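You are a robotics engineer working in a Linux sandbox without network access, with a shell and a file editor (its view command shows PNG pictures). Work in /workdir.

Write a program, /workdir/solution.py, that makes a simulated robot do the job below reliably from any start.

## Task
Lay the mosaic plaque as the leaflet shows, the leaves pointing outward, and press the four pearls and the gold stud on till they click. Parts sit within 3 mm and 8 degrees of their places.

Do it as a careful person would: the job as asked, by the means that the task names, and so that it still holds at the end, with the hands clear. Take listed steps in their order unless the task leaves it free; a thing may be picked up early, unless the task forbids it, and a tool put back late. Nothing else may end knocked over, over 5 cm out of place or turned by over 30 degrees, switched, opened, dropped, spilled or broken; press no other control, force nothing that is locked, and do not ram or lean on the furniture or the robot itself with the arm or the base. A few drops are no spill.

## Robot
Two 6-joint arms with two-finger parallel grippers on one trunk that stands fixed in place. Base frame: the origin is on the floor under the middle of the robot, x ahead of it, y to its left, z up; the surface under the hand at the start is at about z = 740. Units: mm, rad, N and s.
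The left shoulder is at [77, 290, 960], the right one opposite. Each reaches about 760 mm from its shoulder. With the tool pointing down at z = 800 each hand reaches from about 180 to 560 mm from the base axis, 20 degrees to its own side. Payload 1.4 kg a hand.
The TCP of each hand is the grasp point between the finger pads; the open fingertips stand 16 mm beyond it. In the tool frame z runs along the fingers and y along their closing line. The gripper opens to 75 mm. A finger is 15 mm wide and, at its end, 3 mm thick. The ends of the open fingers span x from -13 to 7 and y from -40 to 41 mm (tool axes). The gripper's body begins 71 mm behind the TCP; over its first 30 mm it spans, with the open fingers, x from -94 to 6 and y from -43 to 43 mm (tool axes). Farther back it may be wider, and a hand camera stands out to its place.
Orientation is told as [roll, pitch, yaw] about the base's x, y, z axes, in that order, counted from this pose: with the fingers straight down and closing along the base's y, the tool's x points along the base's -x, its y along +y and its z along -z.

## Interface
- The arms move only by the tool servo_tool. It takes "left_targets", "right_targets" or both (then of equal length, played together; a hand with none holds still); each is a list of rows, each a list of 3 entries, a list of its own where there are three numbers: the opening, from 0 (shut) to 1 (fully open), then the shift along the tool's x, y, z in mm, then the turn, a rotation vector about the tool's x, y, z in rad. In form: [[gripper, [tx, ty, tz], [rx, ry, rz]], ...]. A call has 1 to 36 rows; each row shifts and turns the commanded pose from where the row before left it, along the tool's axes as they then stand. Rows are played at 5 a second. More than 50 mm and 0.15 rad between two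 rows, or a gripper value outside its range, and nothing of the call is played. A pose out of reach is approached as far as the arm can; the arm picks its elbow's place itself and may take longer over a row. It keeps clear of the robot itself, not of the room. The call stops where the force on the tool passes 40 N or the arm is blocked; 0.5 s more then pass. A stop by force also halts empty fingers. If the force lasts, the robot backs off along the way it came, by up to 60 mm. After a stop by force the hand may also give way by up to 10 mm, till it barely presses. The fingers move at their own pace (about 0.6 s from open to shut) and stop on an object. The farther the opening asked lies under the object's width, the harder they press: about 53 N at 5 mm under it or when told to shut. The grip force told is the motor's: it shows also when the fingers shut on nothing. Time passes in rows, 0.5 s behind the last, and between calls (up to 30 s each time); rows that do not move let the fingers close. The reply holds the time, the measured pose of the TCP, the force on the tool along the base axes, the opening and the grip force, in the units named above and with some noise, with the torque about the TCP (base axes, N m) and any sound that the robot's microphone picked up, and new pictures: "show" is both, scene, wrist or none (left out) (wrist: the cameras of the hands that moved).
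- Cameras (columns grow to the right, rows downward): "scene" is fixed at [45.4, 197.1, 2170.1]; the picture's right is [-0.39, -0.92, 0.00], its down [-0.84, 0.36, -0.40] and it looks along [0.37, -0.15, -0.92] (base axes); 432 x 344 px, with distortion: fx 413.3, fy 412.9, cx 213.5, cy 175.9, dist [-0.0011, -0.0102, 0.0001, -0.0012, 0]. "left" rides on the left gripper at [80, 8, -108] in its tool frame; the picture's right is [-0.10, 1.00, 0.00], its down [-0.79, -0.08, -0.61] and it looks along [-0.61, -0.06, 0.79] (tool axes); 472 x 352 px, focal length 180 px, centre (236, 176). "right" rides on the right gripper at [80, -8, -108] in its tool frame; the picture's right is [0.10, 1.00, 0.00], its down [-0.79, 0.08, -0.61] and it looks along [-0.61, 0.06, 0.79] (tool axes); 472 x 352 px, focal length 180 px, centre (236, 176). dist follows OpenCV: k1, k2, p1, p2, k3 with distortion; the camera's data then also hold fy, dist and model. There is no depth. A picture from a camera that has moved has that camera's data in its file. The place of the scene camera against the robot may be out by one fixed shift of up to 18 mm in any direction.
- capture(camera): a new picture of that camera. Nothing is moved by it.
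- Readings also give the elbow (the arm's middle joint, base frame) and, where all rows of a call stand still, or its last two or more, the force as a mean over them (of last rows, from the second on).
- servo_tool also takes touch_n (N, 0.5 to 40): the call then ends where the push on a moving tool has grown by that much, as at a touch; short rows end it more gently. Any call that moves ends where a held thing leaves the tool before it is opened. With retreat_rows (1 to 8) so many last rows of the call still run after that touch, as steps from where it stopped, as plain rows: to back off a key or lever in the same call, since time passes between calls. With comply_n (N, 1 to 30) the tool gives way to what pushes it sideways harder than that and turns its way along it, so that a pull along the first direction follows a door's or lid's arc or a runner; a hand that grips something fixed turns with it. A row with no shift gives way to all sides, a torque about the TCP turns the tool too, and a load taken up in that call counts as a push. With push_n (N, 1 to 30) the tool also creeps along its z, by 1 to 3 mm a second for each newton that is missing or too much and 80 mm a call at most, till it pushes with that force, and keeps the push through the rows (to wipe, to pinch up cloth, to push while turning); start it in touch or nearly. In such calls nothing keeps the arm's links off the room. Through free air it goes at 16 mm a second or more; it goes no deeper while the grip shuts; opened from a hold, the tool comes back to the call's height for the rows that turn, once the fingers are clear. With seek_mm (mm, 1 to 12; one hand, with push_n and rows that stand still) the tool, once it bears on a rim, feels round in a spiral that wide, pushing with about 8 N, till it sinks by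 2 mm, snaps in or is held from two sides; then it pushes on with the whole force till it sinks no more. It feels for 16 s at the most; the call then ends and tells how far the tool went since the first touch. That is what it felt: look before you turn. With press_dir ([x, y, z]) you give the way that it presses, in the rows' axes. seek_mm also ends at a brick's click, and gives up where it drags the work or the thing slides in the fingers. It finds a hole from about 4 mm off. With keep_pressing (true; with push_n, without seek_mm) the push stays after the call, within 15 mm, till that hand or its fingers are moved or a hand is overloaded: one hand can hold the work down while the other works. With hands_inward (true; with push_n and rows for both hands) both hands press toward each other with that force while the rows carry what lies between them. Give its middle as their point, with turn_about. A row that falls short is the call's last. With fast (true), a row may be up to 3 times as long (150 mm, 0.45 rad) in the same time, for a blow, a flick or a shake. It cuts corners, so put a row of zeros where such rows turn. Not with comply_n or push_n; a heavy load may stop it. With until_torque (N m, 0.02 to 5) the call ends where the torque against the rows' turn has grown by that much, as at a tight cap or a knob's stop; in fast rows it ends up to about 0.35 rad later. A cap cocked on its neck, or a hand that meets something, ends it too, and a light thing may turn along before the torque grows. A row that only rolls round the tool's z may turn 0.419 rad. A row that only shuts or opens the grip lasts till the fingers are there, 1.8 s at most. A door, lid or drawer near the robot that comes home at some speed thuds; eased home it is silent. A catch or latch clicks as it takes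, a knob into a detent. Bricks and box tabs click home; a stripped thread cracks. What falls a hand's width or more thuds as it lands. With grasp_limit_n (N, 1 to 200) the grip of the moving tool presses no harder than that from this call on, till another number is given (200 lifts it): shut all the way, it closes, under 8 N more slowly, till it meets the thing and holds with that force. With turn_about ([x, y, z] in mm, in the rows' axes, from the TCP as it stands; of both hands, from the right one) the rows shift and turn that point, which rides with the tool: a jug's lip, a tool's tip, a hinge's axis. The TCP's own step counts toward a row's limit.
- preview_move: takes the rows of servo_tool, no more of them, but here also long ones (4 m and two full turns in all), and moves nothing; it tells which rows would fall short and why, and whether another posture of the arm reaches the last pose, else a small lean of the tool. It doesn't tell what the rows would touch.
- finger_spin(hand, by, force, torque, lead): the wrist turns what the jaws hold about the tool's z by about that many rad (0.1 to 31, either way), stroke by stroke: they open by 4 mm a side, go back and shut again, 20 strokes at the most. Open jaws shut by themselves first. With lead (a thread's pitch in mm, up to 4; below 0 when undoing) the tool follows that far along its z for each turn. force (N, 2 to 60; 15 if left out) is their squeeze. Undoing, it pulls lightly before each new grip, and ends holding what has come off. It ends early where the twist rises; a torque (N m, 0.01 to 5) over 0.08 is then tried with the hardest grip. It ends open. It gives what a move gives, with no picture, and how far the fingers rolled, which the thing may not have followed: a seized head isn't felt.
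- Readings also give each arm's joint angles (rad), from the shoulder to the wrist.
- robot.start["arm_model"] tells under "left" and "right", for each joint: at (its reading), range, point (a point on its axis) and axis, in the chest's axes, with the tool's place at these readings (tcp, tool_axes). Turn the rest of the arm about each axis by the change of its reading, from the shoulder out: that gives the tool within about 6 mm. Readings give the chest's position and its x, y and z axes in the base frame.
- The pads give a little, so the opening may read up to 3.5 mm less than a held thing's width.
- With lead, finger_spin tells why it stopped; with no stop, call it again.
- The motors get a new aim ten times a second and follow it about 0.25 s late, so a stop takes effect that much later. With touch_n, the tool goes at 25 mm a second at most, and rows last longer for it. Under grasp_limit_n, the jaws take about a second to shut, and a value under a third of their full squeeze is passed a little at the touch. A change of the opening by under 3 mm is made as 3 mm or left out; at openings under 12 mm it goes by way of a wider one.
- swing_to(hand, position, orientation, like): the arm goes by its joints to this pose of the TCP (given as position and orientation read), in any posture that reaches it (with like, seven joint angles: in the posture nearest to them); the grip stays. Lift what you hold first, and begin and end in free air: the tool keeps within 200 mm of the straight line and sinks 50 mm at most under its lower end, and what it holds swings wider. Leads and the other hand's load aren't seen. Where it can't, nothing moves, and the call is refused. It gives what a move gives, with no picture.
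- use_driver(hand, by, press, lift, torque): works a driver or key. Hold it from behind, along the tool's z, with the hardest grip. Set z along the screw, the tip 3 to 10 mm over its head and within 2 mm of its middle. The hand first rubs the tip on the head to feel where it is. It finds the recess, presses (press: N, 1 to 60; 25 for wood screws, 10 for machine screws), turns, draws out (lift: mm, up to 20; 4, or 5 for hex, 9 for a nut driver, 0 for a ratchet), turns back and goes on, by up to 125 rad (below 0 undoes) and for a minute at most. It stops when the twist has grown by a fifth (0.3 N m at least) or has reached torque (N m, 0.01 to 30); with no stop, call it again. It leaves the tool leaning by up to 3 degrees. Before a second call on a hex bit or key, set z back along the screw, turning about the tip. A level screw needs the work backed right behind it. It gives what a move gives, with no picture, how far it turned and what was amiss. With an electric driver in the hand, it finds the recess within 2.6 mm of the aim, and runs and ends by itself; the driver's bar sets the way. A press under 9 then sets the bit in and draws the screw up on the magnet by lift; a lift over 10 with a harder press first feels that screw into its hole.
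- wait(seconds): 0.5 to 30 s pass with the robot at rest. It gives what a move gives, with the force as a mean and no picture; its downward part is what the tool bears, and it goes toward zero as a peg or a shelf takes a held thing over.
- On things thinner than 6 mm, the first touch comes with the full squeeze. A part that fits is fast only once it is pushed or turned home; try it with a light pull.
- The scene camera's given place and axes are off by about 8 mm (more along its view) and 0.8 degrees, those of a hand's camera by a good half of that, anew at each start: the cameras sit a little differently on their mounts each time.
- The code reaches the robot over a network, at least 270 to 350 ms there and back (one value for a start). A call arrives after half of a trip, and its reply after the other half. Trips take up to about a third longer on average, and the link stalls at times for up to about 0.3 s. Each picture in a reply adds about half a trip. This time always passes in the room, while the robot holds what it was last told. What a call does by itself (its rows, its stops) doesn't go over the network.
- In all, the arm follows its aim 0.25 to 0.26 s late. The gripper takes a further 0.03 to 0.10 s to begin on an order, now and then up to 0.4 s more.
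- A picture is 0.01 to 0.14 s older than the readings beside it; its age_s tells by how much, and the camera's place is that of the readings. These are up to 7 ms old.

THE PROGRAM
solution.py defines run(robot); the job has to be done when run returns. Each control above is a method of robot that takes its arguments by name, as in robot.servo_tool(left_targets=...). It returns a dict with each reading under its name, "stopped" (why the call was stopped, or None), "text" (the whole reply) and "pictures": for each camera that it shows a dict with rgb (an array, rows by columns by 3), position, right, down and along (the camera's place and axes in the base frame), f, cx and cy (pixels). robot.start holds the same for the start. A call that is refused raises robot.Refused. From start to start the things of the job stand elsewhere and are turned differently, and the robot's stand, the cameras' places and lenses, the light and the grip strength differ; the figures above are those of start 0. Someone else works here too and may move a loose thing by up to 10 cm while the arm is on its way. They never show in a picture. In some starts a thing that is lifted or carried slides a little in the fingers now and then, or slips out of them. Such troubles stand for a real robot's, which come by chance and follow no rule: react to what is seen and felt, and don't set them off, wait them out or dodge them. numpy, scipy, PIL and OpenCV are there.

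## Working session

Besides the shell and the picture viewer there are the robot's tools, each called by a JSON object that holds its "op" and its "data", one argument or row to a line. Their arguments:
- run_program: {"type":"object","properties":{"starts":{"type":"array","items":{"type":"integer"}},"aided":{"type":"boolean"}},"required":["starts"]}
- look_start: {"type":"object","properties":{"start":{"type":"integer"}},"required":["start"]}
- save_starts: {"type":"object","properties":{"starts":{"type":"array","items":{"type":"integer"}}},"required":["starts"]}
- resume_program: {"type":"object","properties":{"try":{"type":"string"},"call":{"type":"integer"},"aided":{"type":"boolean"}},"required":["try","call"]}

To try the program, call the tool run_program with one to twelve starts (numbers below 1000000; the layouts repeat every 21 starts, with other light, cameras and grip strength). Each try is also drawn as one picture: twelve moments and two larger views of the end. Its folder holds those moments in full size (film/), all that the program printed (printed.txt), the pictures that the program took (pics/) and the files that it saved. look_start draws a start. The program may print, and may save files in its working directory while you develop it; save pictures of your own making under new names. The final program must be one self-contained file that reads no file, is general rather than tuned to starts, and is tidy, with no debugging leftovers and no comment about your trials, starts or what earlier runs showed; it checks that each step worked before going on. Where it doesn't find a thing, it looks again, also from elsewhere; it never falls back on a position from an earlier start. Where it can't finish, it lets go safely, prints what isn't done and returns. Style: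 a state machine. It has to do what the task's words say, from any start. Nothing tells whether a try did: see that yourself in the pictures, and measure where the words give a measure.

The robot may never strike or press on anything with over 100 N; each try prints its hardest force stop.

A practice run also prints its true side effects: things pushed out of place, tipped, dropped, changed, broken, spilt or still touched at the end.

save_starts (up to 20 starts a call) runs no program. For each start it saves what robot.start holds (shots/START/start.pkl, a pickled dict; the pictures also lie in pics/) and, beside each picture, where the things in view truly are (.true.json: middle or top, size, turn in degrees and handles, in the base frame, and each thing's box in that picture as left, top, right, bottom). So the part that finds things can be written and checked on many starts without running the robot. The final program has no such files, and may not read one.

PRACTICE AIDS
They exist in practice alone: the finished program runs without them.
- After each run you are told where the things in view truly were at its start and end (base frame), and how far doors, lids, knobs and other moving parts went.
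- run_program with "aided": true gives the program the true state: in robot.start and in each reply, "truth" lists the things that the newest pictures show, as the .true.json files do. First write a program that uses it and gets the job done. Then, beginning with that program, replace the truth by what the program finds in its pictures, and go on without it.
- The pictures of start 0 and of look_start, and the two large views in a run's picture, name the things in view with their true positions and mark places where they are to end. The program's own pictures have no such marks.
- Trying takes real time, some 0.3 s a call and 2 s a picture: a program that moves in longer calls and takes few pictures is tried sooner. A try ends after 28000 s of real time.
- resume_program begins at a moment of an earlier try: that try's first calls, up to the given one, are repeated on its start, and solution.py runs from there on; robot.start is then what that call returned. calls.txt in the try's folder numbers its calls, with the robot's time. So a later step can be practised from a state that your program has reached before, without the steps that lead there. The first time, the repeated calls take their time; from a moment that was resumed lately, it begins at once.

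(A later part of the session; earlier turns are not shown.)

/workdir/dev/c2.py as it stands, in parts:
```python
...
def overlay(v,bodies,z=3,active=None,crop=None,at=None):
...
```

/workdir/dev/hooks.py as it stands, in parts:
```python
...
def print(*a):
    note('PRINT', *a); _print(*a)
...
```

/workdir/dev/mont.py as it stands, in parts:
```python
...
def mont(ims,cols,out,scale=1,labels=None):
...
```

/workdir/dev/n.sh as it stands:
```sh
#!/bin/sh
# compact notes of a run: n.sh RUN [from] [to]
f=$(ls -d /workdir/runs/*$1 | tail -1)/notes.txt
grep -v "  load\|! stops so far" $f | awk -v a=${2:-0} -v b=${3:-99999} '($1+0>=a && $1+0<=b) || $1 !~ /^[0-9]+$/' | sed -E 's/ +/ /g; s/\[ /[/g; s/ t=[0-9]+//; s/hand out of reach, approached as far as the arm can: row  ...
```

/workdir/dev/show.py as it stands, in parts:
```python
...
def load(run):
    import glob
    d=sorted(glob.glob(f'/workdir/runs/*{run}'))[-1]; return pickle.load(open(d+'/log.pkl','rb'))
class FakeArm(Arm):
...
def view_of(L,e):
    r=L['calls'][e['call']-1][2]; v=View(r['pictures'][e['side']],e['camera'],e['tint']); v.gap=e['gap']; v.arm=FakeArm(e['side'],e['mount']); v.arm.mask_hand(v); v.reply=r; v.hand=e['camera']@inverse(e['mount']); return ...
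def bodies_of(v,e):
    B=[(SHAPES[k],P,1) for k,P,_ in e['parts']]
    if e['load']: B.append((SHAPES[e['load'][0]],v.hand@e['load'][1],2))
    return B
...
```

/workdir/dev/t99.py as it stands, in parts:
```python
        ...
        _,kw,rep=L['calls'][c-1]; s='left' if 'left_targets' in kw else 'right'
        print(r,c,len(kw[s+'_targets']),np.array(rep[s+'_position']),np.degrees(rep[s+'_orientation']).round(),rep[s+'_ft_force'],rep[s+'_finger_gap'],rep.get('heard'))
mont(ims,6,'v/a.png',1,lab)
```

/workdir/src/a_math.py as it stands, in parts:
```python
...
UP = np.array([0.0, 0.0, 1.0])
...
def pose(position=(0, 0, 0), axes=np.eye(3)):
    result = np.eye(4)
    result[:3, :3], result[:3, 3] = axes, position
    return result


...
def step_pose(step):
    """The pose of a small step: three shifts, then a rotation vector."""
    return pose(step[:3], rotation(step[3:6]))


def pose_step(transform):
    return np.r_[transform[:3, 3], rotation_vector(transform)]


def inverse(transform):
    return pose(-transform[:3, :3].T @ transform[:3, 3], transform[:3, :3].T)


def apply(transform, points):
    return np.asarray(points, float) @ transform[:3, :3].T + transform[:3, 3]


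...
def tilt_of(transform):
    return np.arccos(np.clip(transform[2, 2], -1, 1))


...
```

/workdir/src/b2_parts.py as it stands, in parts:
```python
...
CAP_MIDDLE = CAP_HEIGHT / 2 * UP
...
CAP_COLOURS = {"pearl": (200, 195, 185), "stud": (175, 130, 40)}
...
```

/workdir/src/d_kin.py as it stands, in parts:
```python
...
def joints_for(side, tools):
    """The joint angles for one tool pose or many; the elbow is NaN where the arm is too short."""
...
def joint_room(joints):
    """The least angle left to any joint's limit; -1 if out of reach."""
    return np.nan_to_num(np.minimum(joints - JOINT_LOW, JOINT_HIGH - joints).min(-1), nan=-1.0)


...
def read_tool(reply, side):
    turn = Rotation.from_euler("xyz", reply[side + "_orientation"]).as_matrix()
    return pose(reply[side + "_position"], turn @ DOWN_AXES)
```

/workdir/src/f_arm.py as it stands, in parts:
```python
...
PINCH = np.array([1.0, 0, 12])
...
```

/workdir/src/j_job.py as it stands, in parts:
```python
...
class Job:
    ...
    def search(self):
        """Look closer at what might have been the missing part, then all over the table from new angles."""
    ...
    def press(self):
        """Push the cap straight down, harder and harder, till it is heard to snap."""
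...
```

View /workdir/v/a.png

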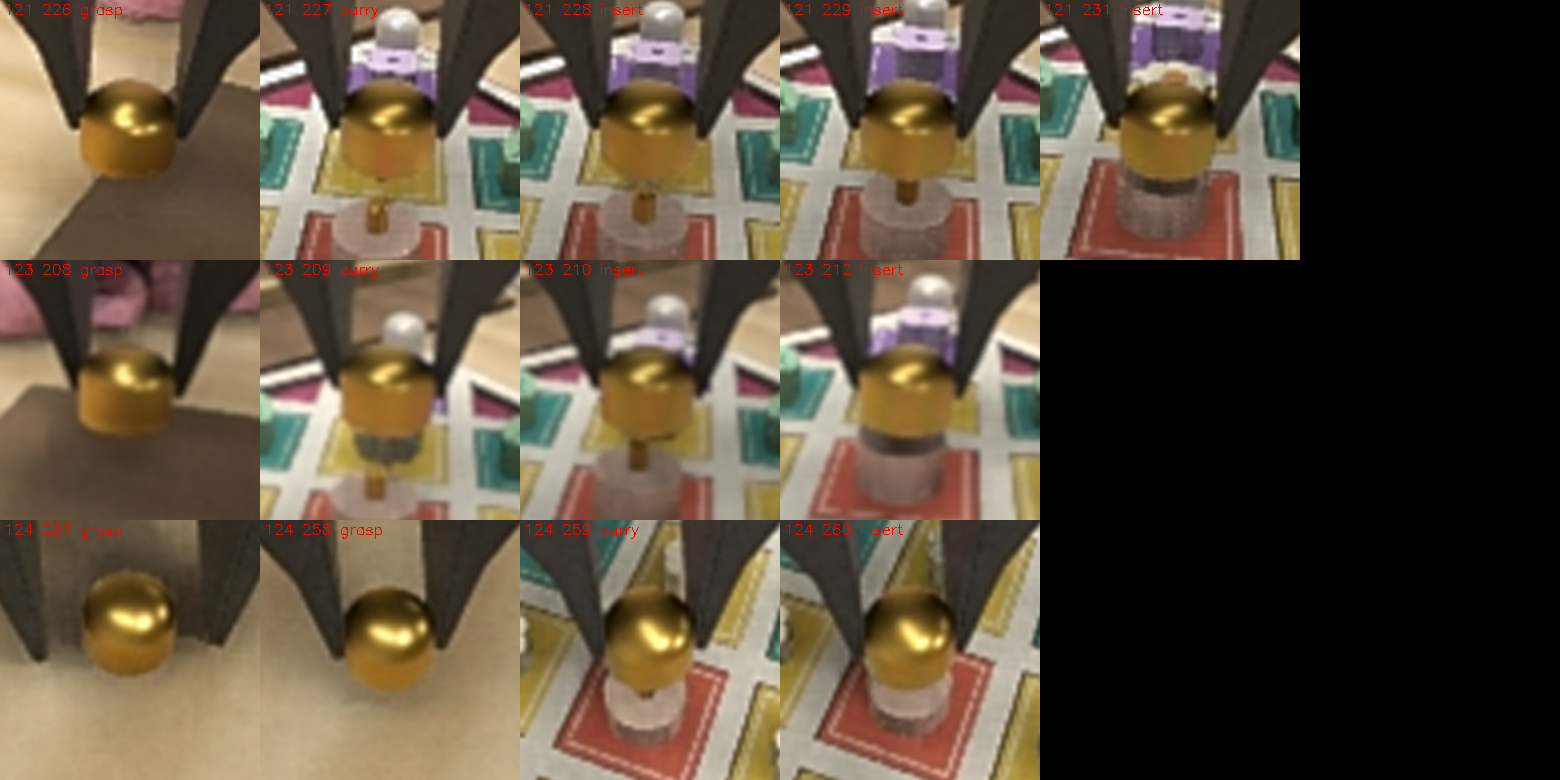

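```bash
cd /workdir/dev; cat > t100.py <<'E'
from show import *
import re
rows=[]
for d in sorted(glob.glob('/workdir/runs/02[5-9]_*')):
    try: L=pickle.load(open(d+'/log.pkl','rb'))
    except Exception as e: continue
    N=L['notes']; kind=None; lows=[]
    for i,n in enumerate(N):
        w=n.split()
        if len(w)>4 and w[1]=='>':
            kind=w[4]
            if w[2]=='insert': lows=[]
            if w[2]=='press':
                c=int(w[0]); nxt=next(m for m in N[i+1:] if m.split()[1:2]==['>']); ok=nxt.split()[2]=='release'
                s='left' if w[3]=='l' else 'right'; e=int(nxt.split()[0])
                P=np.array([L['calls'][k][2][s+'_position'] for k in range(c-1,e)]); F=[L['calls'][k][2][s+'_ft_force'][2] for k in range(c,e)]
                lean=np.degrees(np.arccos(-read_tool(L['calls'][c-1][2],s)[2,2]))
                D=P[1:]-P[0]
                rows.append((kind,ok,lows[-1][2],len(lows),round(lean),d[-12:],c,lows[-1][:2],D[:-1,2].round(1),np.linalg.norm(D[:-1,:2],axis=1).round(1),np.round(F[:-1])))
        elif len(w)>2 and w[1]=='lower' and kind in ('pearl','stud'):
            lows.append(np.array(re.findall(r'-?\d+\.?\d*',n[n.index('['):]),float))
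pickle.dump(rows,open('/tmp/press.pkl','wb'))
for k in ('pearl','stud'):
    for ok in (True,False):
        z=np.array([r[2] for r in rows if r[0]==k and r[1]==ok]); print(k,ok,len(z),np.histogram(z,np.arange(-3,7))[0])
for r in sorted(rows,key=lambda r:(r[1],r[0],-r[2])):
    if not r[1] or r[2]>2.6: print(*r)
E
python3 t100.py
```

```text
pearl True 169 [  0   0   1  30 100  33   5   0   0]
pearl False 5 [0 2 0 1 1 1 0 0 0]
stud True 39 [ 0  0  6 22  9  2  0  0  0]
stud False 3 [0 0 0 1 0 0 2 0 0]
pearl False 2.0 3 36 /026_start22 214 [ 5.4 -1.2] [-6.4 -8.8] [1.3 2.2] [17. 21.]
pearl False 1.0 1 3 /025_start36 51 [0.2 0.2] [-2.7 -4.1 -5.1 -6.8] [0.  0.2 0.5 2.8] [14. 18. 22. 25.]
pearl False 0.2 2 3 s/026_start9 54 [-0.2  0.5] [-1.4 -2.7 -3.3 -3.8] [0.2 0.3 1.  1.9] [13. 18. 22. 24.]
pearl False -1.3 1 31 /026_start22 276 [-0.2 -3.2] [ -5.1  -6.9 -10.8] [1.5 1.7 3.8] [16. 19. 26.]
pearl False -1.4 1 31 /026_start22 285 [-1.2 -3.3] [ -5.4  -7.1 -10.7] [1.6 1.7 4.5] [15. 20. 25.]
stud False 3.9 1 35 029_start123 212 [0.5 0.3] [ -5.2  -7.6 -23.8 -30.4] [ 1.6  2.3 13.1 17.5] [16. 21. 23. 26.]
stud False 3.3 1 31 029_start121 231 [ 0.9 -0.2] [-11.6 -22.9 -25.3 -28.7] [ 6.7 12.6 14.1 17. ] [15. 17. 23. 26.]
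stud False 0.6 1 3 029_start124 261 [0.4 0.6] [ -2.9 -13.6 -14.6 -15.5] [ 1.7  9.9 10.2 10.6] [13. 14. 18. 21.]
pearl True 3.8 1 9 029_start114 46 [0.8 0.1] [-2.3] [0.6] [15.]
pearl True 3.7 2 2 s/028_start3 170 [ 0.8 -1. ] [-1.6] [0.5] [14.]
pearl True 3.4 1 1 029_start121 45 [ 0.5 -0.8] [-3.4] [0.6] [15.]
pearl True 3.1 1 3 s/026_start9 71 [ 0.5 -0.3] [-2.2] [0.9] [15.]
pearl True 3.0 1 13 /025_start29 43 [ 0.5 -0.2] [-2.7] [1.9] [15.]
pearl True 2.8 1 8 029_start107 77 [1.1 0.3] [-2.9] [0.9] [15.]
pearl True 2.7 1 1 029_start116 65 [0.8 0.6] [-1.5 -2.8] [0.6 0.8] [14. 19.]
```

```bash
cd /workdir/dev; cat > t101.py <<'E'
from show import *
ims=[];lab=[]
L=load('029_start123')
for e in L['views']:
    if 219<e['call']<287 and e['state'] in('approach','grasp','set_down'):
        v=view_of(L,e); h=v.hand
        P=[P for k,P,_ in e['parts'] if k=='stud']
        at=apply(h@e['load'][1],CAP_MIDDLE) if e['load'] else apply(P[0],CAP_MIDDLE) if P else h[:3,3]*[1,1,0]+[0,0,748]
        ax=(h@e['load'][1])[:3,2] if e['load'] else P[0][:3,2] if P else UP*0
        ims.append(overlay(v,[],4,crop=160,at=at)); lab.append('%d %s t%.0f l%.0f'%(e['call'],e['state'][:2],np.degrees(np.arccos(ax[2])),np.degrees(np.arcsin(-h[2,0]))))
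mont(ims,10,'v/a.png',1,lab)
E
python3 t101.py
```

```text
(no output)
```

View /workdir/v/a.png

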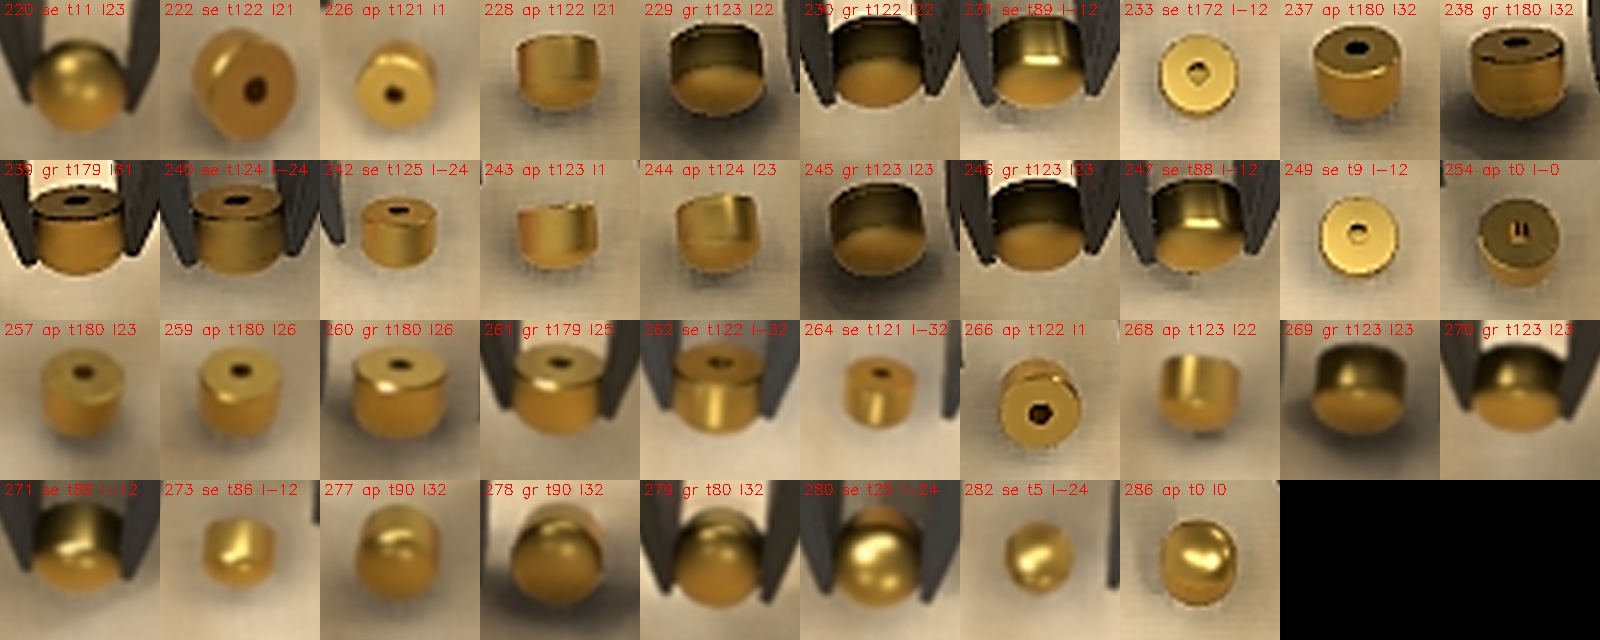

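```bash
cd /workdir/dev; cat > t102.py <<'E'
from show import *
rows=[]
for d in sorted(glob.glob('/workdir/runs/02[5-9]_*')):
    try: L=pickle.load(open(d+'/log.pkl','rb'))
    except Exception as e: continue
    V=L['views']
    for i,e in enumerate(V):
        if e['state']=='set_down' and e['load'] and e['load'][0] in CAP_COLOURS and i+1<len(V) and V[i+1]['state']=='set_down' and not V[i+1]['load']:
            k=e['load'][0]; h=e['camera']@inverse(e['mount']); P=h@e['load'][1]; t=np.degrees(tilt_of(P))
            g=next(x for x in V[:i+1][::-1] if x['state']=='grasp' and x['load']); t0=np.degrees(tilt_of(g['camera']@inverse(g['mount'])@g['load'][1]))
            after=None
            for j in range(i+2,len(V)):
                x=V[j]
                if x['state']=='grasp' and x['load']:
                    c=[Q for kk,Q,_ in V[j-1]['parts'] if kk==k and np.linalg.norm(Q[:2,3]-P[:2,3])<45]
                    if c:
                        c=min(c,key=lambda Q:np.linalg.norm(Q[:2,3]-P[:2,3]))
                        if np.linalg.norm(apply(x['camera']@inverse(x['mount']),PINCH)-c[:3,3])<20: after=np.degrees(tilt_of(c)),np.linalg.norm(apply(c,CAP_MIDDLE)[:2]-apply(P,CAP_MIDDLE)[:2]); break
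            if after and max(t0,after[0])>20: rows.append((k,round(t0),round(t),round(after[0]),round(after[1])))
for k in ('pearl','stud'):
    print(k,' '.join('%d>%d>%d(%d)'%r[1:] for r in sorted(rows,key=lambda r:r[2]) if r[0]==k))
E
python3 t102.py
```

```text
pearl 90>34>114(17) 90>82>120(7) 88>93>90(23) 120>118>114(17) 180>122>114(4)
stud 0>6>120(34) 0>11>123(34) 80>25>180(21) 123>88>180(12) 122>89>180(12) 180>98>151(13) 179>118>123(2) 179>118>122(3) 179>122>123(1) 179>124>123(4) 179>124>119(2) 179>124>123(2)
```

```bash
cd /workdir/dev; sed -i 's/-c\[:3,3\])<20/-c[:3,3])<42/' t102.py; python3 t102.py
```

```text
pearl 1>11>90(3) 90>26>0(2) 90>26>0(3) 90>26>0(4) 90>26>0(2) 90>27>0(2) 90>28>0(4) 85>29>0(5) 90>29>0(5) 90>30>0(4) 85>31>0(12) 91>33>0(8) 90>34>0(8) 88>34>0(14) 90>34>114(17) 90>34>0(7) 90>37>0(11) 90>38>0(9) 90>39>0(7) 90>82>120(7) 91>82>90(4) 91>82>90(2) 120>88>90(4) 114>88>0(8) 89>88>90(3) 90>88>90(3) 113>89>90(2) 114>93>90(6) 88>93>90(2) 114>94>90(3) 116>94>90(1) 145>98>90(3) 120>118>90(30) 180>122>114(4)
stud 0>6>120(34) 0>11>123(34) 79>23>0(9) 80>25>180(21) 81>25>0(9) 80>25>0(5) 90>26>0(4) 90>26>0(5) 90>27>0(2) 90>28>0(3) 90>28>0(10) 90>30>0(3) 90>32>0(6) 90>33>0(11) 110>33>0(9) 122>88>90(2) 120>88>90(6) 120>88>90(5) 123>88>180(12) 123>88>90(2) 122>89>180(12) 121>90>90(10) 118>92>90(2) 123>93>90(4) 120>93>90(11) 121>94>90(1) 123>95>90(1) 151>97>90(14) 180>98>151(13) 179>118>123(2) 179>118>122(3) 179>122>123(1) 179>124>90(3) 179>124>119(2) 179>124>123(2) 179>124>110(3)
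```

```bash
cd /workdir/dev; cat > t103.py <<'E'
from show import *
import re
rows=pickle.load(open('/tmp/press.pkl','rb'))
for k in ('pearl','stud'):
  for n in range(4):
    R=[r for r in rows if r[0]==k and r[1] and len(r[8])>n]
    if R: print(k,n,len(R),'dz',np.percentile([r[8][n] for r in R],[0,5,50,95,100]),'lat',np.percentile([r[9][n] for r in R],[50,95,100]))
Z={'pearl':[],'stud':[]}
for d in sorted(glob.glob('/workdir/runs/02[5-9]_*')):
    kind=None;seq=[]
    for n in open(d+'/notes.txt'):
        w=n.split()
        if len(w)>4 and w[1]=='>':
            if len(seq)>1 or (seq and w[2]!='press'): Z[kind].append(' '.join('%.1f'%z for z in seq)+' '+w[2][0])
            kind=w[4];seq=[]
        elif len(w)>2 and w[1]=='lower' and kind in Z: seq.append(float(re.findall(r'-?\d+\.?\d*',n[n.index('['):])[2]))
for k in Z: print(k,' | '.join(Z[k]))
print([(r[4],r[2],r[7][0]) for r in sorted(rows,key=lambda r:r[4]) if r[0]=='stud'].__repr__().replace('np.float64',''))
E
python3 t103.py
```

```text
pearl 0 169 dz [-6.3 -5.5 -3.  -1.5 -0.2] lat [1.1 2.3 3.1]
pearl 1 38 dz [-5.5  -5.42 -3.65 -2.5  -1.2 ] lat [0.8  1.53 2.7 ]
stud 0 39 dz [-7.3  -6.38 -4.5  -2.39 -1.7 ] lat [1.3 3.4 3.8]
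stud 1 5 dz [-9.4  -8.62 -5.1  -3.32 -3.  ] lat [1.2  3.84 4.3 ]
pearl 7.4 1.9 p | 7.2 1.8 p | 7.9 2.5 p | 6.5 1.0 p | 6.2 1.5 p | 6.3 1.1 p | 6.3 1.1 p | 5.8 0.8 p | 6.9 1.7 p | 7.5 2.6 p | 7.3 2.3 p | 8.4 9.0 8.4 8.5 r | 6.5 1.0 p | 7.5 2.0 p | 7.5 1.9 p | 6.0 6.5 5.6 5.8 r | 6.0 5.8 2.0 p | 6.8 7.9 6.8 7.6 r | 5.5 0.2 p | 8.0 7.9 8.1 7.9 r | 6.7 1.6 p | 5.7 0.3 p | 6.2 0.7 p | 7.2 1.8 p | 5.3 5.5 5.7 5.4 r | 6.7 1.6 p | 8.8 3.7 p | 6.6 1.3 p | 6.9 1.7 p | 6.5 1.6 p | 7.7 2.2 p | 7.7 2.4 p
stud 4.6 -0.1 p | 5.8 0.3 p | 4.7 -0.3 p | 5.5 0.6 p | 5.0 -0.3 p | 5.3 0.3 p | 6.5 1.0 p | 5.4 0.2 p | 6.5 1.4 p | 5.4 -0.0 p | 5.1 -0.3 p | 5.7 0.6 p | 4.5 0.8 p | 5.5 0.0 p
[(2, (0.3), (-0.4)), (3, (-0.0), (0.2)), (3, (0.6), (0.4)), (3, (0.7), (0.2)), (6, (-0.1), (-0.4)), (9, (0.0), (0.2)), (10, (-0.3), (0.4)), (13, (1.1), (-0.6)), (13, (1.4), (1.3)), (16, (-0.1), (-0.7)), (16, (-0.3), (-0.4)), (17, (0.2), (0.2)), (18, (0.6), (-0.2)), (18, (0.8), (0.1)), (18, (1.1), (-0.8)), (18, (1.0), (1.0)), (22, (0.3), (0.7)), (22, (-0.0), (0.8)), (26, (0.9), (-1.2)), (26, (0.3), (-1.0)), (26, (0.6), (0.8)), (31, (3.3), (0.9)), (32, (-0.1), (0.1)), (32, (0.5), (-0.7)), (34, (0.3), (1.6)), (34, (0.6), (1.1)), (35, (0.9), (1.8)), (35, (3.9), (0.5)), (36, (2.1), (0.3)), (36, (1.9), (1.1)), (37, (1.7), (0.7)), (37, (0.7), (1.0)), (38, (-0.3), (1.0)), (38, (0.3), (0.2)), (40, (0.7), (1.3)), (40, (1.4), (0.2)), (43, (0.2), (0.3)), (43, (1.1), (1.2)), (44, (2.1), (1.2)), (48, (1.2), (0.3)), (50, (0.0), (-0.4)), (52, (0.8), (1.0))]
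```

```bash
cd /workdir/dev; cat > t101.py <<'E'
from show import *
ims=[];lab=[]
for r,calls in (('029_start121',(231,238,239)),('029_start123',(212,219,220)),('029_start124',(260,268,269))):
    L=load(r)
    for e in L['views']:
        if e['call'] in calls:
            v=view_of(L,e); ims.append(overlay(v,[],4,crop=260,at=apply(v.hand,[4,0,14]))); lab.append('%s %d %s'%(r[-3:],e['call'],e['state']))
    print(r,[ (c+1,L['calls'][c][2]['left_finger_force'],L['calls'][c][2]['right_finger_force']) for c in range(calls[0],calls[0]+3)])
mont(ims,6,'v/a.png',1,lab)
E
python3 t101.py
```

```text
029_start121 [(232, 0.1, 41.8), (233, 0.2, 41.0), (234, 0.1, 41.1)]
029_start123 [(213, 0.1, 44.8), (214, 0.1, 44.1), (215, 0.1, 45.2)]
029_start124 [(261, 40.9, 0.0), (262, 41.1, 0.1), (263, 40.9, 0.0)]
```

View /workdir/v/a.png

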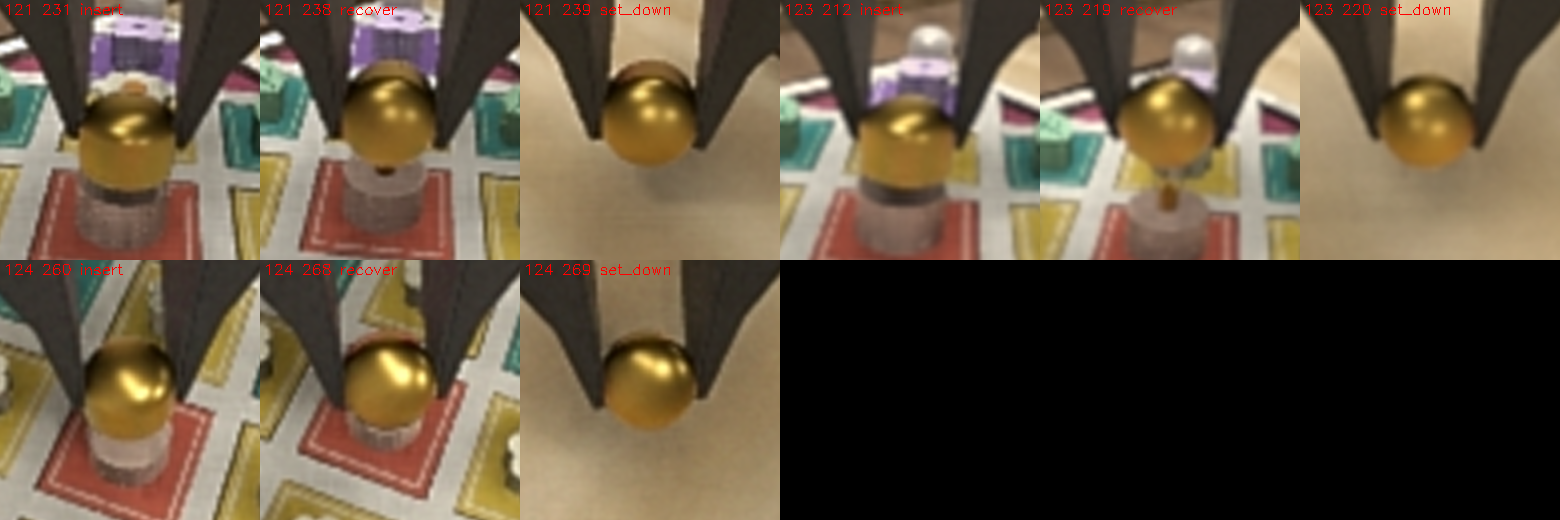

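```bash
cd /workdir/dev; for r in 112 116 123; do echo == $r; grep -n -B9 -A8 "daisy seems" ../runs/029_start$r/notes.txt | cut -d- -f2- | cut -c1-110 | sed -E 's/ +/ /g' | tr '\n' ';' | cut -c1-1700; echo; done; W=700 ./n.sh 029_start113 | grep "reach"; W=700 ./n.sh 029_start110 | grep "PRINT"
```

```text
== 112
108 > approach r daisy t=541;109 > grasp r daisy t=547;111 load 0.62 [ 0.07 -0.39 0.25 0.21 -0.08 0.08];111 > carry r daisy t=554;112 load 0.52 [ 0.16 -0.47 0.33 0.38 -0.07 -0.06];112 > insert r daisy t=562;113 lower 0 [-0.7 -0.5 4. 0.2];114 load 0.64 [ 0.2 1.91 1.66 0.06 -0.05 -0.37];115 load 0.57 [ 5.61 -5.66 -9.29 -2.15 -4.05 1.07];148:115 PRINT insert: the daisy seems to have slipped;115 > recover r daisy t=575;117 load 0.34 [ 5.61 -5.66 -9.29 -2.15 -4.05 1.07];117 > carry r daisy t=582;118 load 0.31 [ 5.61 -5.66 -9.29 -2.15 -4.05 1.07];118 > insert r daisy t=589;119 lower 0 [-5.4 4.1 -6.1 0. ];119 > release r daisy t=599;120 sits da -0.50 29/19 z2.6 t5;

== 116
102 > approach r daisy t=523;103 > grasp r daisy t=529;105 load 0.71 [ 0.1 -0.43 0.45 0.14 0.18 0.3 ];105 > carry r daisy t=536;106 load 0.60 [ 0.05 -0.23 0.47 0.9 0.35 0.36];106 > insert r daisy t=543;107 lower 0 [-0.4 0.9 3.4 -0. ];108 load 0.67 [ 0.43 -0.26 0.5 0.03 -0.21 0.26];109 load 0.52 [ 7.5 -9.18 -9.79 -6.34 -12.19 3.68];142:109 PRINT insert: the daisy seems to have slipped;109 > recover r daisy t=556;111 load 0.75 [ 1.57 -3.22 -1.71 1.45 0.95 0.62];111 > carry r daisy t=563;112 load 0.64 [ 1.45 -3.02 -1.35 0.84 0.41 0.6 ];112 > insert r daisy t=568;113 lower 0 [-0.4 0.9 1.8 -0.1];114 load 0.70 [ 1.35 -2.55 -1.05 0.18 0.05 0.39];115 load 0.55 [ 1.04 -2.34 -0.62 0.21 0.3 0.4 ];

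== 123
103 > grasp r daisy t=522;105 load 0.67 [-0.05 0.25 0.05 0.09 0.88 -1.43];105 > carry r daisy t=529;107 load 0.64 [-0.14 0.18 0.05 0.03 1.31 -1.77];107 > insert r daisy t=539;108 load 0.62 [ 0.08 -0.06 -0.12 -0.56 0.72 -1.75];109 lower 0 [-1.6 0.3 3.4 -0.2];110 load 0.75 [ 0.25 -0.13 -0.6 -0.54 0.61 -1.51];111 load 0.58 [ 3.99 -0.53 -10. 4.62 2.72 0.37];142:111 PRINT insert: the daisy seems to have slipped;111 > recover r daisy t=555;113 load 0.70 [ 1.86 -0.67 -1.75 0.58 2.8 -1.43];113 > carry r daisy t=562;114 load 0.62 [ 1.05 -0.28 -0.74 -0.22 1.58 -2.04];114 > insert r daisy t=568;115 load 0.58 [ 0.73 0.13 -0.57 -0.38 0.8 -1.68];116 load 0.59 [ 0.77 -0.3 -0.71 -0.73 0.88 -2.23];117 lower 0 [-0.7 0. 3.3 -0. ];118 load 0.81 [ 1.02 -0.34 -1.17 -0.38 0.9 -1.98];119 load 0.60 [ 1.71 -0.02 -8.28 4.71 3.91 -0.28];153:119 PRINT insert: the daisy seems to have slipped;119 > recover r daisy t=588;121 load 0.54 [ 11.05 -2.93 -17.3 7.28 4.38 0.88];121 > carry r daisy t=595;121 > set_down r daisy t=595;122 load 0.79 [ 4.64 -1.44 -3.74 0.89 2.79 -1.61];124 > choose r daisy t=610;124 > find_dropped r daisy t=610;125 > choose l daisy t=416;

167 daisy: approa>168 grasp>169 carry>171 {172 ! right (row 12: joint 4 at its end (1 is at the shoulder); short by 8.0 mm and 0.052 rad)} {172 PRINT carry: the right arm stopped: out of reach} recove>172 carry>174 {175 ! right (row 7: joint 4 at its end (1 is at the shoulder); short by 8.0 mm and 0.052 rad)} {175 PRINT carry: the right arm stopped: out of reach} recove>175 carry>176 set_do>176
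163 leaf: approa<163 grasp<165 carry<168 insert<169 {171 lower 0 [0.2 0.1 3.4 0.2]} {174 lower 1 [-0.6 -0.2 3.7 0.8]} {177 lower 2 [0. 0.3 3.3 -0.7]} {180 lower 3 [2.1 -2.3 3.4 -0.1]} {183 lower 4 [-0.9 -1.1 3.4 -0. ]} {184 PRINT insert: the leaf does not go in} recove<184 carry<186 set_do<186
260 stud: finish>260 {261 PRINT The plaque is laid.} {261 PRINT calls 261 views 194 cpu 106}
```

```bash
cd /workdir/dev; cat > t101.py <<'E'
from show import *
ims=[];lab=[]
for r,calls in (('029_start112',(114,115,117)),('029_start116',(108,109,111)),('029_start123',(110,111,113,118,119,121))):
    L=load(r)
    for e in L['views']:
        if e['call'] in calls:
            v=view_of(L,e); B=bodies_of(v,e)[::-1]; ims.append(overlay(v,B,3.2,active=1,crop=266,at=apply(v.hand,[4,0,18]))); lab.append('%s %d %s'%(r[-3:],e['call'],e['state']))
mont(ims,6,'v/a.png',1,lab)
E
python3 t101.py
```

```text
(no output)
```

View /workdir/v/a.png

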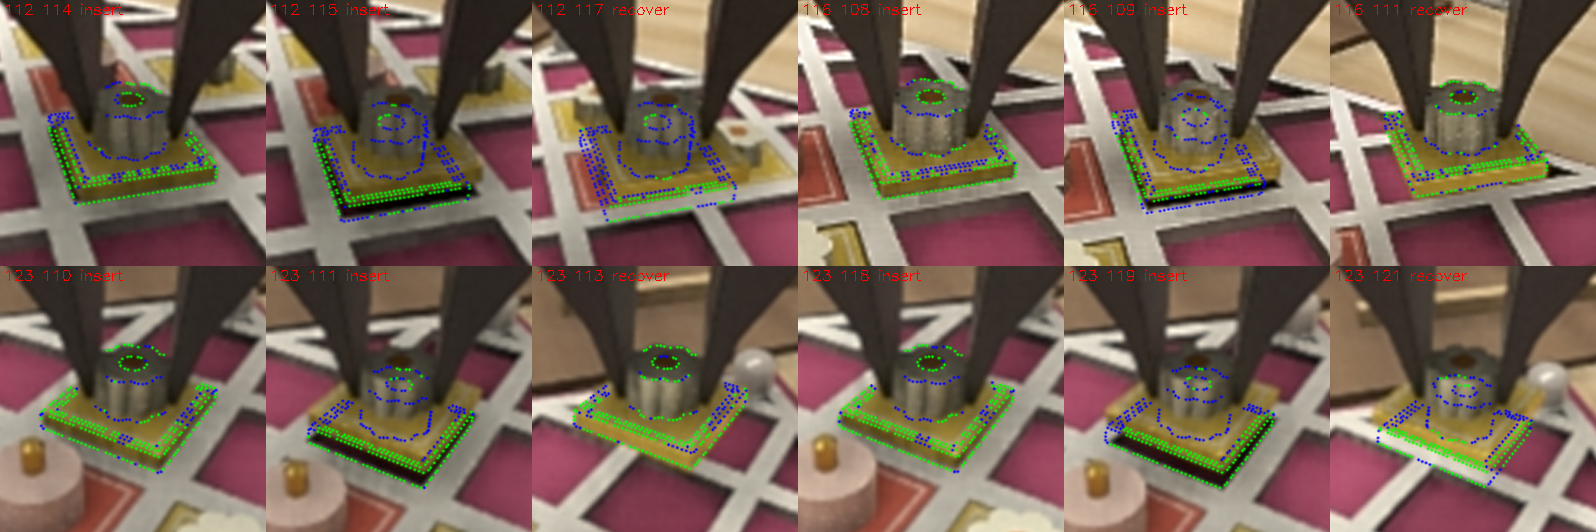

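```bash
cd /workdir/dev; cat > t104.py <<'E'
from show import *
from multiprocessing import Pool
def one(d):
    try: L=pickle.load(open(d+'/log.pkl','rb'))
    except Exception: return []
    V=L['views']; out=[]
    for i,e in enumerate(V):
        if e['load'] and e['load'][0] not in CAP_COLOURS:
            prev=V[i-1]['load'][1] if V[i-1]['load'] and np.allclose(V[i-1]['load'][2],e['load'][2]) else e['load'][2]
            st=pose_step(pose(-PINCH)@e['load'][1]@inverse(prev)@pose(PINCH))
            if np.linalg.norm(st[:3])>2.8 or np.linalg.norm(st[3:])>0.1:
                nx=V[i+1]['load'] if i+1<len(V) else None
                back=pose_step(pose(-PINCH)@nx[1]@inverse(prev)@pose(PINCH)) if nx else np.zeros(6)
                sc=[n.split()[2] for n in L['notes'] if n.split()[1]=='load' and e['call']-4<=int(n.split()[0])<=e['call']+3]
                h=(e['camera']@inverse(e['mount'])@prev)[2,3]-758
                out.append('%s %d %s %s h%.0f %s %s -> %s %s %s'%(d.split('/')[-1].replace('start',''),e['call'],e['load'][0][:4],e['state'][:4],h,st[:3].round().astype(int),(st[3:]*57).round().astype(int),back[:3].round().astype(int),(back[3:]*57).round().astype(int),' '.join(s[2:] for s in sc)))
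    return out
with Pool(2) as p:
    for o in p.map(one,sorted(glob.glob('/workdir/runs/02[2-9]_*'))):
        for l in o: print(' '.join(l.split()).replace('[ ','['))
E
python3 t104.py
```

```text
023_22 109 dais inse h10 [1 -1 5] [-6 -10 1] -> [1 -1 5] [-6 -10 1] 46/116 62/154 35/90 51/142 36/99 65/163
023_22 112 dais set_ h-6 [-2 0 -5] [5 16 -4] -> [0 0 0] [0 0 0] 35/90 51/142 36/99 65/163
023_22 163 leaf inse h6 [-1 1 -4] [9 13 7] -> [-1 1 -4] [9 13 7] 59/173 57/167 51/86 40/59 55/42
023_22 166 leaf inse h11 [-1 0 6] [3 7 -2] -> [0 1 5] [3 9 -1] 51/86 40/59 55/42 42/33 71/57
023_22 170 leaf inse h17 [0 -1 -2] [-6 -9 -4] -> [-1 -2 1] [-9 -15 -5] 55/42 42/33 71/57 62/114 56/151 29/81
023_22 171 leaf inse h13 [-1 -1 3] [-4 -5 -1] -> [-1 -1 3] [-4 -5 -1] 42/33 71/57 62/114 56/151 29/81 44/51
023_22 174 leaf inse h6 [2 0 5] [0 10 -9] -> [0 0 0] [0 0 0] 62/114 56/151 29/81 44/51
023_28 102 dais gras h5 [3 0 1] [1 0 0] -> [3 0 1] [1 0 0] 70/198 52/148 65/187
023_28 109 dais inse h11 [1 1 9] [3 5 -1] -> [-2 0 3] [0 1 0] 65/187 62/177 64/181 50/149 58/161 63/177
023_28 110 dais inse h11 [-2 -1 -6] [-3 -4 0] -> [-2 -1 -6] [-3 -3 0] 62/177 64/181 50/149 58/161 63/177 66/183
023_28 159 leaf gras h5 [3 0 1] [0 1 0] -> [3 0 2] [0 1 0] 64/219 66/223
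023_28 216 clov carr h18 [2 0 3] [0 -1 0] -> [2 0 4] [0 0 0] 81/191 73/185 73/183
023_33 78 pegg gras h6 [3 0 1] [0 1 0] -> [2 0 1] [0 1 0] 75/187 73/180
025_24 140 leaf inse h10 [-3 1 5] [-2 -2 0] -> [-3 1 4] [-4 0 -1] 59 56 61 56 53
025_25 219 clov gras h7 [3 0 1] [0 0 0] -> [3 0 1] [0 1 0] 53 64 60
025_27 273 leaf gras h5 [1 1 0] [-5 1 -10] -> [1 1 0] [-5 1 -10] 66 61
025_29 198 leaf inse h5 [1 1 -7] [11 12 8] -> [-5 2 3] [19 15 9] 58 58 55 64 64
025_29 199 leaf inse h9 [-5 1 9] [8 3 0] -> [-3 1 8] [-9 -11 -8] 58 58 55 64 64 60
025_29 201 leaf reco h35 [3 -3 1] [-18 -13 -8] -> [4 -3 1] [-18 -14 -8] 55 64 64 60 59
025_29 205 leaf inse h5 [-3 -1 0] [1 11 1] -> [-4 0 2] [3 13 2] 64 60 59 54 53 36
025_29 213 leaf inse h12 [-3 1 5] [-3 -7 1] -> [-8 2 2] [-4 -6 -4] 36 48 43 45 52 55
025_29 214 leaf inse h8 [-5 0 -3] [0 1 -5] -> [-11 -1 13] [-1 15 -2] 48 43 45 52 55 43
025_29 215 leaf inse h15 [-5 -1 14] [0 14 3] -> [-5 -1 15] [-1 15 2] 43 45 52 55 43 42
025_29 248 leaf inse h5 [-1 0 -2] [9 12 7] -> [-3 0 2] [9 12 5] 52 60 62 54 47 43
025_29 249 leaf inse h11 [-1 0 5] [0 0 -1] -> [-2 0 6] [0 1 -1] 60 62 54 47 43 34
025_29 253 leaf inse h10 [-5 1 9] [2 -1 -1] -> [-3 1 8] [6 2 4] 47 43 34 51 68 37
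025_29 254 leaf inse h11 [1 0 -1] [3 2 5] -> [1 0 -1] [3 2 5] 43 34 51 68 37 54
025_29 257 leaf inse h9 [-7 1 7] [-3 -2 -3] -> [-4 1 6] [3 0 -1] 51 68 37 54 52 20
025_29 258 leaf inse h12 [2 2 -1] [6 2 3] -> [2 2 -1] [6 2 3] 68 37 54 52 20
025_29 262 leaf reco h35 [9 -5 -13] [-13 -1 -6] -> [10 -6 -14] [-15 -1 -7] 52 20 88 79
025_29 275 leaf gras h0 [2 -1 1] [-3 1 12] -> [2 -1 2] [-3 1 12] 82 74
025_29 287 clov inse h6 [1 0 0] [1 9 0] -> [1 0 -1] [1 2 0] 81 72 75 75 75
025_29 288 clov inse h9 [0 0 -1] [0 -6 0] -> [-1 0 0] [0 -9 0] 81 72 75 75 75
025_31 30 latt gras h17 [3 0 2] [0 0 0] -> [3 0 2] [0 0 0] 91 91 89
025_32 149 leaf gras h8 [4 0 2] [0 1 0] -> [4 0 2] [0 1 0] 65 47
025_32 186 leaf gras h7 [0 1 -1] [-10 -1 -11] -> [0 1 -2] [-10 -2 -11] 71 55 64 61
025_36 216 clov carr h17 [2 0 4] [0 0 0] -> [3 0 4] [0 1 0] 67 82 78 82
025_38 30 latt gras h14 [-3 0 -2] [0 0 0] -> [-2 0 2] [0 -1 0] 93 85 85
025_38 31 latt carr h21 [1 0 3] [0 0 0] -> [1 0 3] [0 0 0] 93 85 85
025_38 147 leaf carr h17 [3 0 2] [-1 -2 1] -> [2 0 3] [-1 -2 1] 70 51 49
025_40 94 pegg gras h8 [4 0 5] [-1 0 -1] -> [4 0 4] [-1 0 -1] 81 51
025_43 108 dais inse h5 [2 1 -3] [0 2 0] -> [2 1 -3] [1 1 0] 75 62 48 49 63
025_43 145 leaf carr h17 [3 0 2] [0 2 0] -> [3 0 3] [0 2 0] 61 63 74 71
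025_43 179 clov inse h3 [4 0 -4] [2 -4 1] -> [4 0 -3] [3 -16 1] 79 73 59 63 75
025_43 180 clov inse h9 [0 0 0] [1 -12 0] -> [-3 0 4] [-2 4 -1] 79 73 59 63 75 69
025_43 182 clov reco h33 [-3 0 4] [-2 17 -1] -> [-3 0 5] [-2 17 -1] 59 63 75 69 70
026_0 162 dais set_ h2 [-1 0 -2] [0 -11 1] -> [0 0 0] [0 0 0] 65 59
026_0 204 leaf inse h5 [-4 0 -2] [3 15 3] -> [-1 0 -6] [9 22 -1] 44 48 63 49 43 60
026_0 206 leaf reco h35 [3 0 -5] [4 8 -4] -> [4 0 3] [-3 -16 -4] 63 49 43 60
026_0 207 leaf set_ h3 [-1 1 6] [-9 -23 0] -> [0 0 0] [0 0 0] 49 43 60
026_0 228 leaf carr h17 [2 0 -4] [-4 -3 -1] -> [2 0 -4] [-4 -3 -1] 72 50 61 56
026_0 238 leaf gras h-2 [0 0 1] [-10 0 -12] -> [0 0 0] [0 0 0] 66
026_18 164 leaf gras h3 [3 0 1] [-2 1 -2] -> [3 0 2] [-4 2 -2] 72 94
026_2 177 dais inse h11 [1 0 10] [3 5 0] -> [-1 0 2] [0 1 0] 80 80 59 75 75
026_2 179 dais reco h29 [-1 -1 -8] [-3 -4 0] -> [-1 -1 -9] [-3 -4 0] 80 80 59 75 75 51
026_2 182 dais inse h4 [2 1 -3] [1 2 -1] -> [1 0 -2] [-1 0 -2] 75 75 51 56 51
026_2 276 leaf gras h2 [7 0 -1] [-10 1 -18] -> [0 0 0] [0 0 0] 76
026_22 30 latt gras h14 [3 0 1] [0 0 0] -> [3 0 1] [0 0 0] 91 85 83 85
026_22 367 dais gras h6 [3 0 2] [0 0 0] -> [3 0 2] [0 1 0] 74 64
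026_22 385 dais reco h21 [4 0 9] [1 1 -1] -> [3 0 9] [1 1 -1] 64 63
026_22 396 dais inse h11 [1 -1 9] [-3 5 0] -> [-1 0 2] [0 2 1] 77 76 75 60 79 74
026_22 398 dais reco h29 [-2 1 -7] [2 -3 0] -> [-2 1 -8] [2 -3 0] 75 60 79 74 77
026_5 159 leaf gras h3 [3 0 2] [0 0 0] -> [3 0 2] [0 0 0] 69 75
026_5 250 clov carr h20 [0 0 3] [0 -1 0] -> [0 0 4] [0 -3 0] 70 72 69
026_9 123 dais inse h5 [1 1 -2] [-2 0 0] -> [0 0 -1] [0 0 0] 83 76 67 74 75
026_9 142 dais gras h7 [3 0 2] [0 0 0] -> [3 0 2] [0 1 0] 77 71 71
027_22 398 dais carr h18 [2 -1 -3] [-1 3 1] -> [2 -1 -3] [0 1 1] 79 57 57 76
027_22 401 dais inse h8 [-3 1 4] [2 -4 0] -> [-1 0 1] [0 -1 -1] 79 57 57 76 54 60
027_22 402 dais inse h10 [2 -1 -3] [-2 2 0] -> [2 -1 -3] [-3 4 0] 57 57 76 54 60 72
027_5 233 leaf gras h7 [3 0 1] [1 1 0] -> [3 0 2] [1 1 0] 73 58
027_5 301 clov inse h8 [0 0 4] [-1 3 -1] -> [0 0 4] [-1 3 -1] 65 81 81 81 85
027_7 289 dais inse h3 [-2 1 2] [2 4 1] -> [0 0 0] [0 0 0] 69 66 70 46
027_7 366 clov gras h5 [3 0 2] [0 2 1] -> [3 0 2] [1 2 1] 85 81
028_14 169 dais inse h10 [-3 1 16] [-2 2 0] -> [-2 0 3] [0 0 0] 64 71 55 79 65
028_14 171 dais reco h29 [1 0 -13] [2 -2 0] -> [2 0 -15] [2 -1 0] 71 55 79 65 71
028_14 188 dais inse h5 [2 1 -3] [-1 0 0] -> [1 0 -2] [0 -1 -1] 63 55 53 49
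028_14 215 leaf gras h5 [4 1 -2] [15 0 19] -> [4 1 -2] [15 1 19] 71 68
028_18 367 clov carr h20 [0 0 4] [1 -1 1] -> [0 0 0] [0 0 0] 82 80
028_2 250 leaf gras h5 [6 0 -2] [-11 1 -20] -> [6 0 -2] [-10 2 -20] 73 80
028_29 347 dais inse h5 [1 1 -2] [1 1 0] -> [0 0 0] [1 0 0] 70 51 50 60 53
028_29 431 leaf gras h-1 [1 0 0] [4 2 -23] -> [2 0 0] [4 1 -22] 77 84
028_3 281 leaf inse h5 [2 1 -2] [3 0 0] -> [0 0 0] [1 -1 0] 62 50 45 59 55
029_105 119 dais set_ h3 [2 -1 -4] [-4 -5 0] -> [0 0 0] [0 0 0] 73 62
029_105 159 leaf gras h-3 [-1 -1 1] [-11 0 -14] -> [-1 -1 1] [-12 0 -14] 61 66
029_105 203 clov gras h4 [3 0 6] [6 2 5] -> [4 0 4] [10 3 7] 75 93
029_107 107 pegg gras h7 [3 0 2] [0 1 0] -> [2 0 2] [0 0 0] 94 82
029_107 168 leaf gras h6 [4 -1 -3] [-14 2 -24] -> [4 0 -3] [-13 2 -24] 48 72
029_109 210 clov carr h22 [0 0 3] [0 -1 0] -> [0 0 3] [0 -1 0] 79 63 70 66
029_110 116 dais gras h9 [3 0 1] [0 1 -1] -> [3 0 1] [1 2 0] 77 78 67
029_110 202 leaf inse h6 [2 1 -3] [0 0 0] -> [1 0 -2] [0 -1 0] 53 49 50 49 56
029_112 115 dais inse h10 [-2 2 14] [-3 -4 0] -> [-2 2 14] [-3 -4 0] 62 52 64 57 34 31
029_113 229 leaf gras h-0 [4 0 0] [2 3 -16] -> [4 0 0] [2 2 -16] 68 79
029_114 149 leaf gras h4 [-1 1 0] [11 1 17] -> [-1 1 0] [11 1 17] 65 58
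029_116 109 dais inse h9 [-4 1 13] [-9 -10 0] -> [-2 0 3] [0 2 -1] 71 60 67 52 75 64
029_116 111 dais reco h30 [-2 1 -10] [10 12 -1] -> [-1 1 -11] [9 11 -1] 67 52 75 64 70
029_116 155 leaf gras h4 [-1 1 2] [13 0 16] -> [-1 1 2] [13 0 16] 56 69
029_119 105 dais gras h7 [3 0 2] [-1 -1 0] -> [2 0 2] [0 0 0] 85 74 76 71
029_119 158 leaf gras h6 [4 1 -1] [9 2 11] -> [4 1 -1] [9 2 11] 70 65
029_121 31 latt gras h15 [-3 0 -2] [0 0 0] -> [-3 0 -2] [0 0 0] 94 83 82
029_121 110 dais gras h3 [0 0 0] [-5 -1 -3] -> [0 0 1] [-5 -1 -3] 73 83
029_121 155 leaf gras h1 [-3 0 0] [-1 23 -4] -> [3 0 3] [0 1 -1] 51 74
029_121 157 leaf set_ h3 [6 0 4] [1 -22 3] -> [0 0 0] [0 0 0] 51 74
029_121 177 leaf gras h2 [1 0 0] [-7 1 -18] -> [1 0 0] [-8 1 -19] 65 89
029_121 194 clov gras h7 [4 0 5] [0 3 0] -> [4 0 5] [0 4 0] 81 77
029_123 111 dais inse h10 [0 0 10] [-4 4 0] -> [-2 0 2] [0 2 0] 64 62 75 58 70 62
029_123 113 dais reco h29 [-1 1 -8] [4 -1 0] -> [0 1 -10] [5 -3 1] 75 58 70 62 58 59
029_123 119 dais inse h11 [1 0 7] [-4 5 0] -> [-5 0 19] [-6 6 0] 58 59 81 60 54 79
029_123 121 dais reco h36 [-6 0 12] [-2 1 0] -> [-4 1 -3] [3 -2 0] 81 60 54 79
029_123 122 dais set_ h-4 [3 2 -15] [6 -4 0] -> [0 0 0] [0 0 0] 81 60 54 79
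029_123 160 leaf gras h0 [4 0 -4] [-6 3 -2] -> [4 0 -4] [-6 3 -2] 88 87
029_123 190 clov gras h-1 [2 0 2] [0 2 0] -> [2 0 2] [0 2 0] 83 75
029_124 140 leaf carr h21 [1 0 3] [0 2 0] -> [0 0 0] [0 0 0] 67 88
```

```bash
cd /workdir/dev; cat > t105.py <<'E'
from show import *
import re
for d in sorted(glob.glob('/workdir/runs/02[5-9]_*')):
    if 'joint 4' not in open(d+'/notes.txt').read() and 'reach' not in open(d+'/printed.txt').read(): continue
    L=pickle.load(open(d+'/log.pkl','rb'))
    for i,(n,kw,r) in enumerate(L['calls']):
        if isinstance(r,dict) and 'out of reach' in r['text']:
            s='left' if 'left_targets' in kw else 'right'; T=read_tool(L['calls'][i-1][2],s); J=[]
            for _,a,b in kw[s+'_targets']: T=T@step_pose(np.r_[a,b]); J.append(joints_for(s,T))
            J=np.array(J); st=[x[1] for x in L['states'] if x[0]<=i][-1]
            print(d[-12:],i+1,st,re.search(r'row \d+[^;]*',r['text']).group(0)[:50],len(J),' '.join('%.0f'%(100*x) for x in joint_room(J)[::2]))
E
python3 t105.py
```

```text
/025_start24 258 approach row 14 (row 14: joint 4 at its end (1 is at the sh 36 37 35 32 26 19 9 -2 16 65 71 76 57 34 37 24 17 16 16
/025_start29 177 carry row 11 (row 11: joint 4 at its end (1 is at the sh 36 11 3 3 1 -2 -7 6 7 8 9 11 13 14 16 18 19 21 22
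/025_start29 180 carry row 7 (row 7: joint 4 at its end (1 is at the shou 36 2 1 -2 -5 -10 6 7 9 10 12 14 15 17 18 20 21 17 19
/025_start43 81 release row 1 (row 1: the arm can't take that pose from th 10 83 83 81 74 72
s/027_start2 176 find_dropped row 20 (row 20: joint 4 at its end (1 is at the sh 36 31 28 22 29 30 31 33 34 35 8 2 14 24 32 37 39 41 41
/027_start22 159 recover row 1 (row 1: the arm can't take that pose from th 3 38 38
/027_start22 256 recover row 1 (row 1: the arm can't take that pose from th 3 40 40
/027_start22 352 release row 1 (row 1: the arm can't take that pose from th 10 77 77 75 68 66
/028_start29 382 carry row 12 (row 12: joint 4 at its end (1 is at the sh 36 12 5 5 3 1 -4 8 9 10 12 13 15 17 18 20 22 23 25
/028_start29 385 carry row 7 (row 7: joint 4 at its end (1 is at the shou 36 2 1 -1 -4 -9 7 8 10 12 14 16 17 19 21 23 15 19 22
029_start113 172 carry row 12 (row 12: joint 4 at its end (1 is at the sh 36 12 5 5 3 -0 -6 7 8 9 11 12 13 15 17 18 20 21 22
029_start113 175 carry row 7 (row 7: joint 4 at its end (1 is at the shou 36 3 2 -0 -4 -9 7 8 9 11 12 14 15 17 18 20 21 19 20
```

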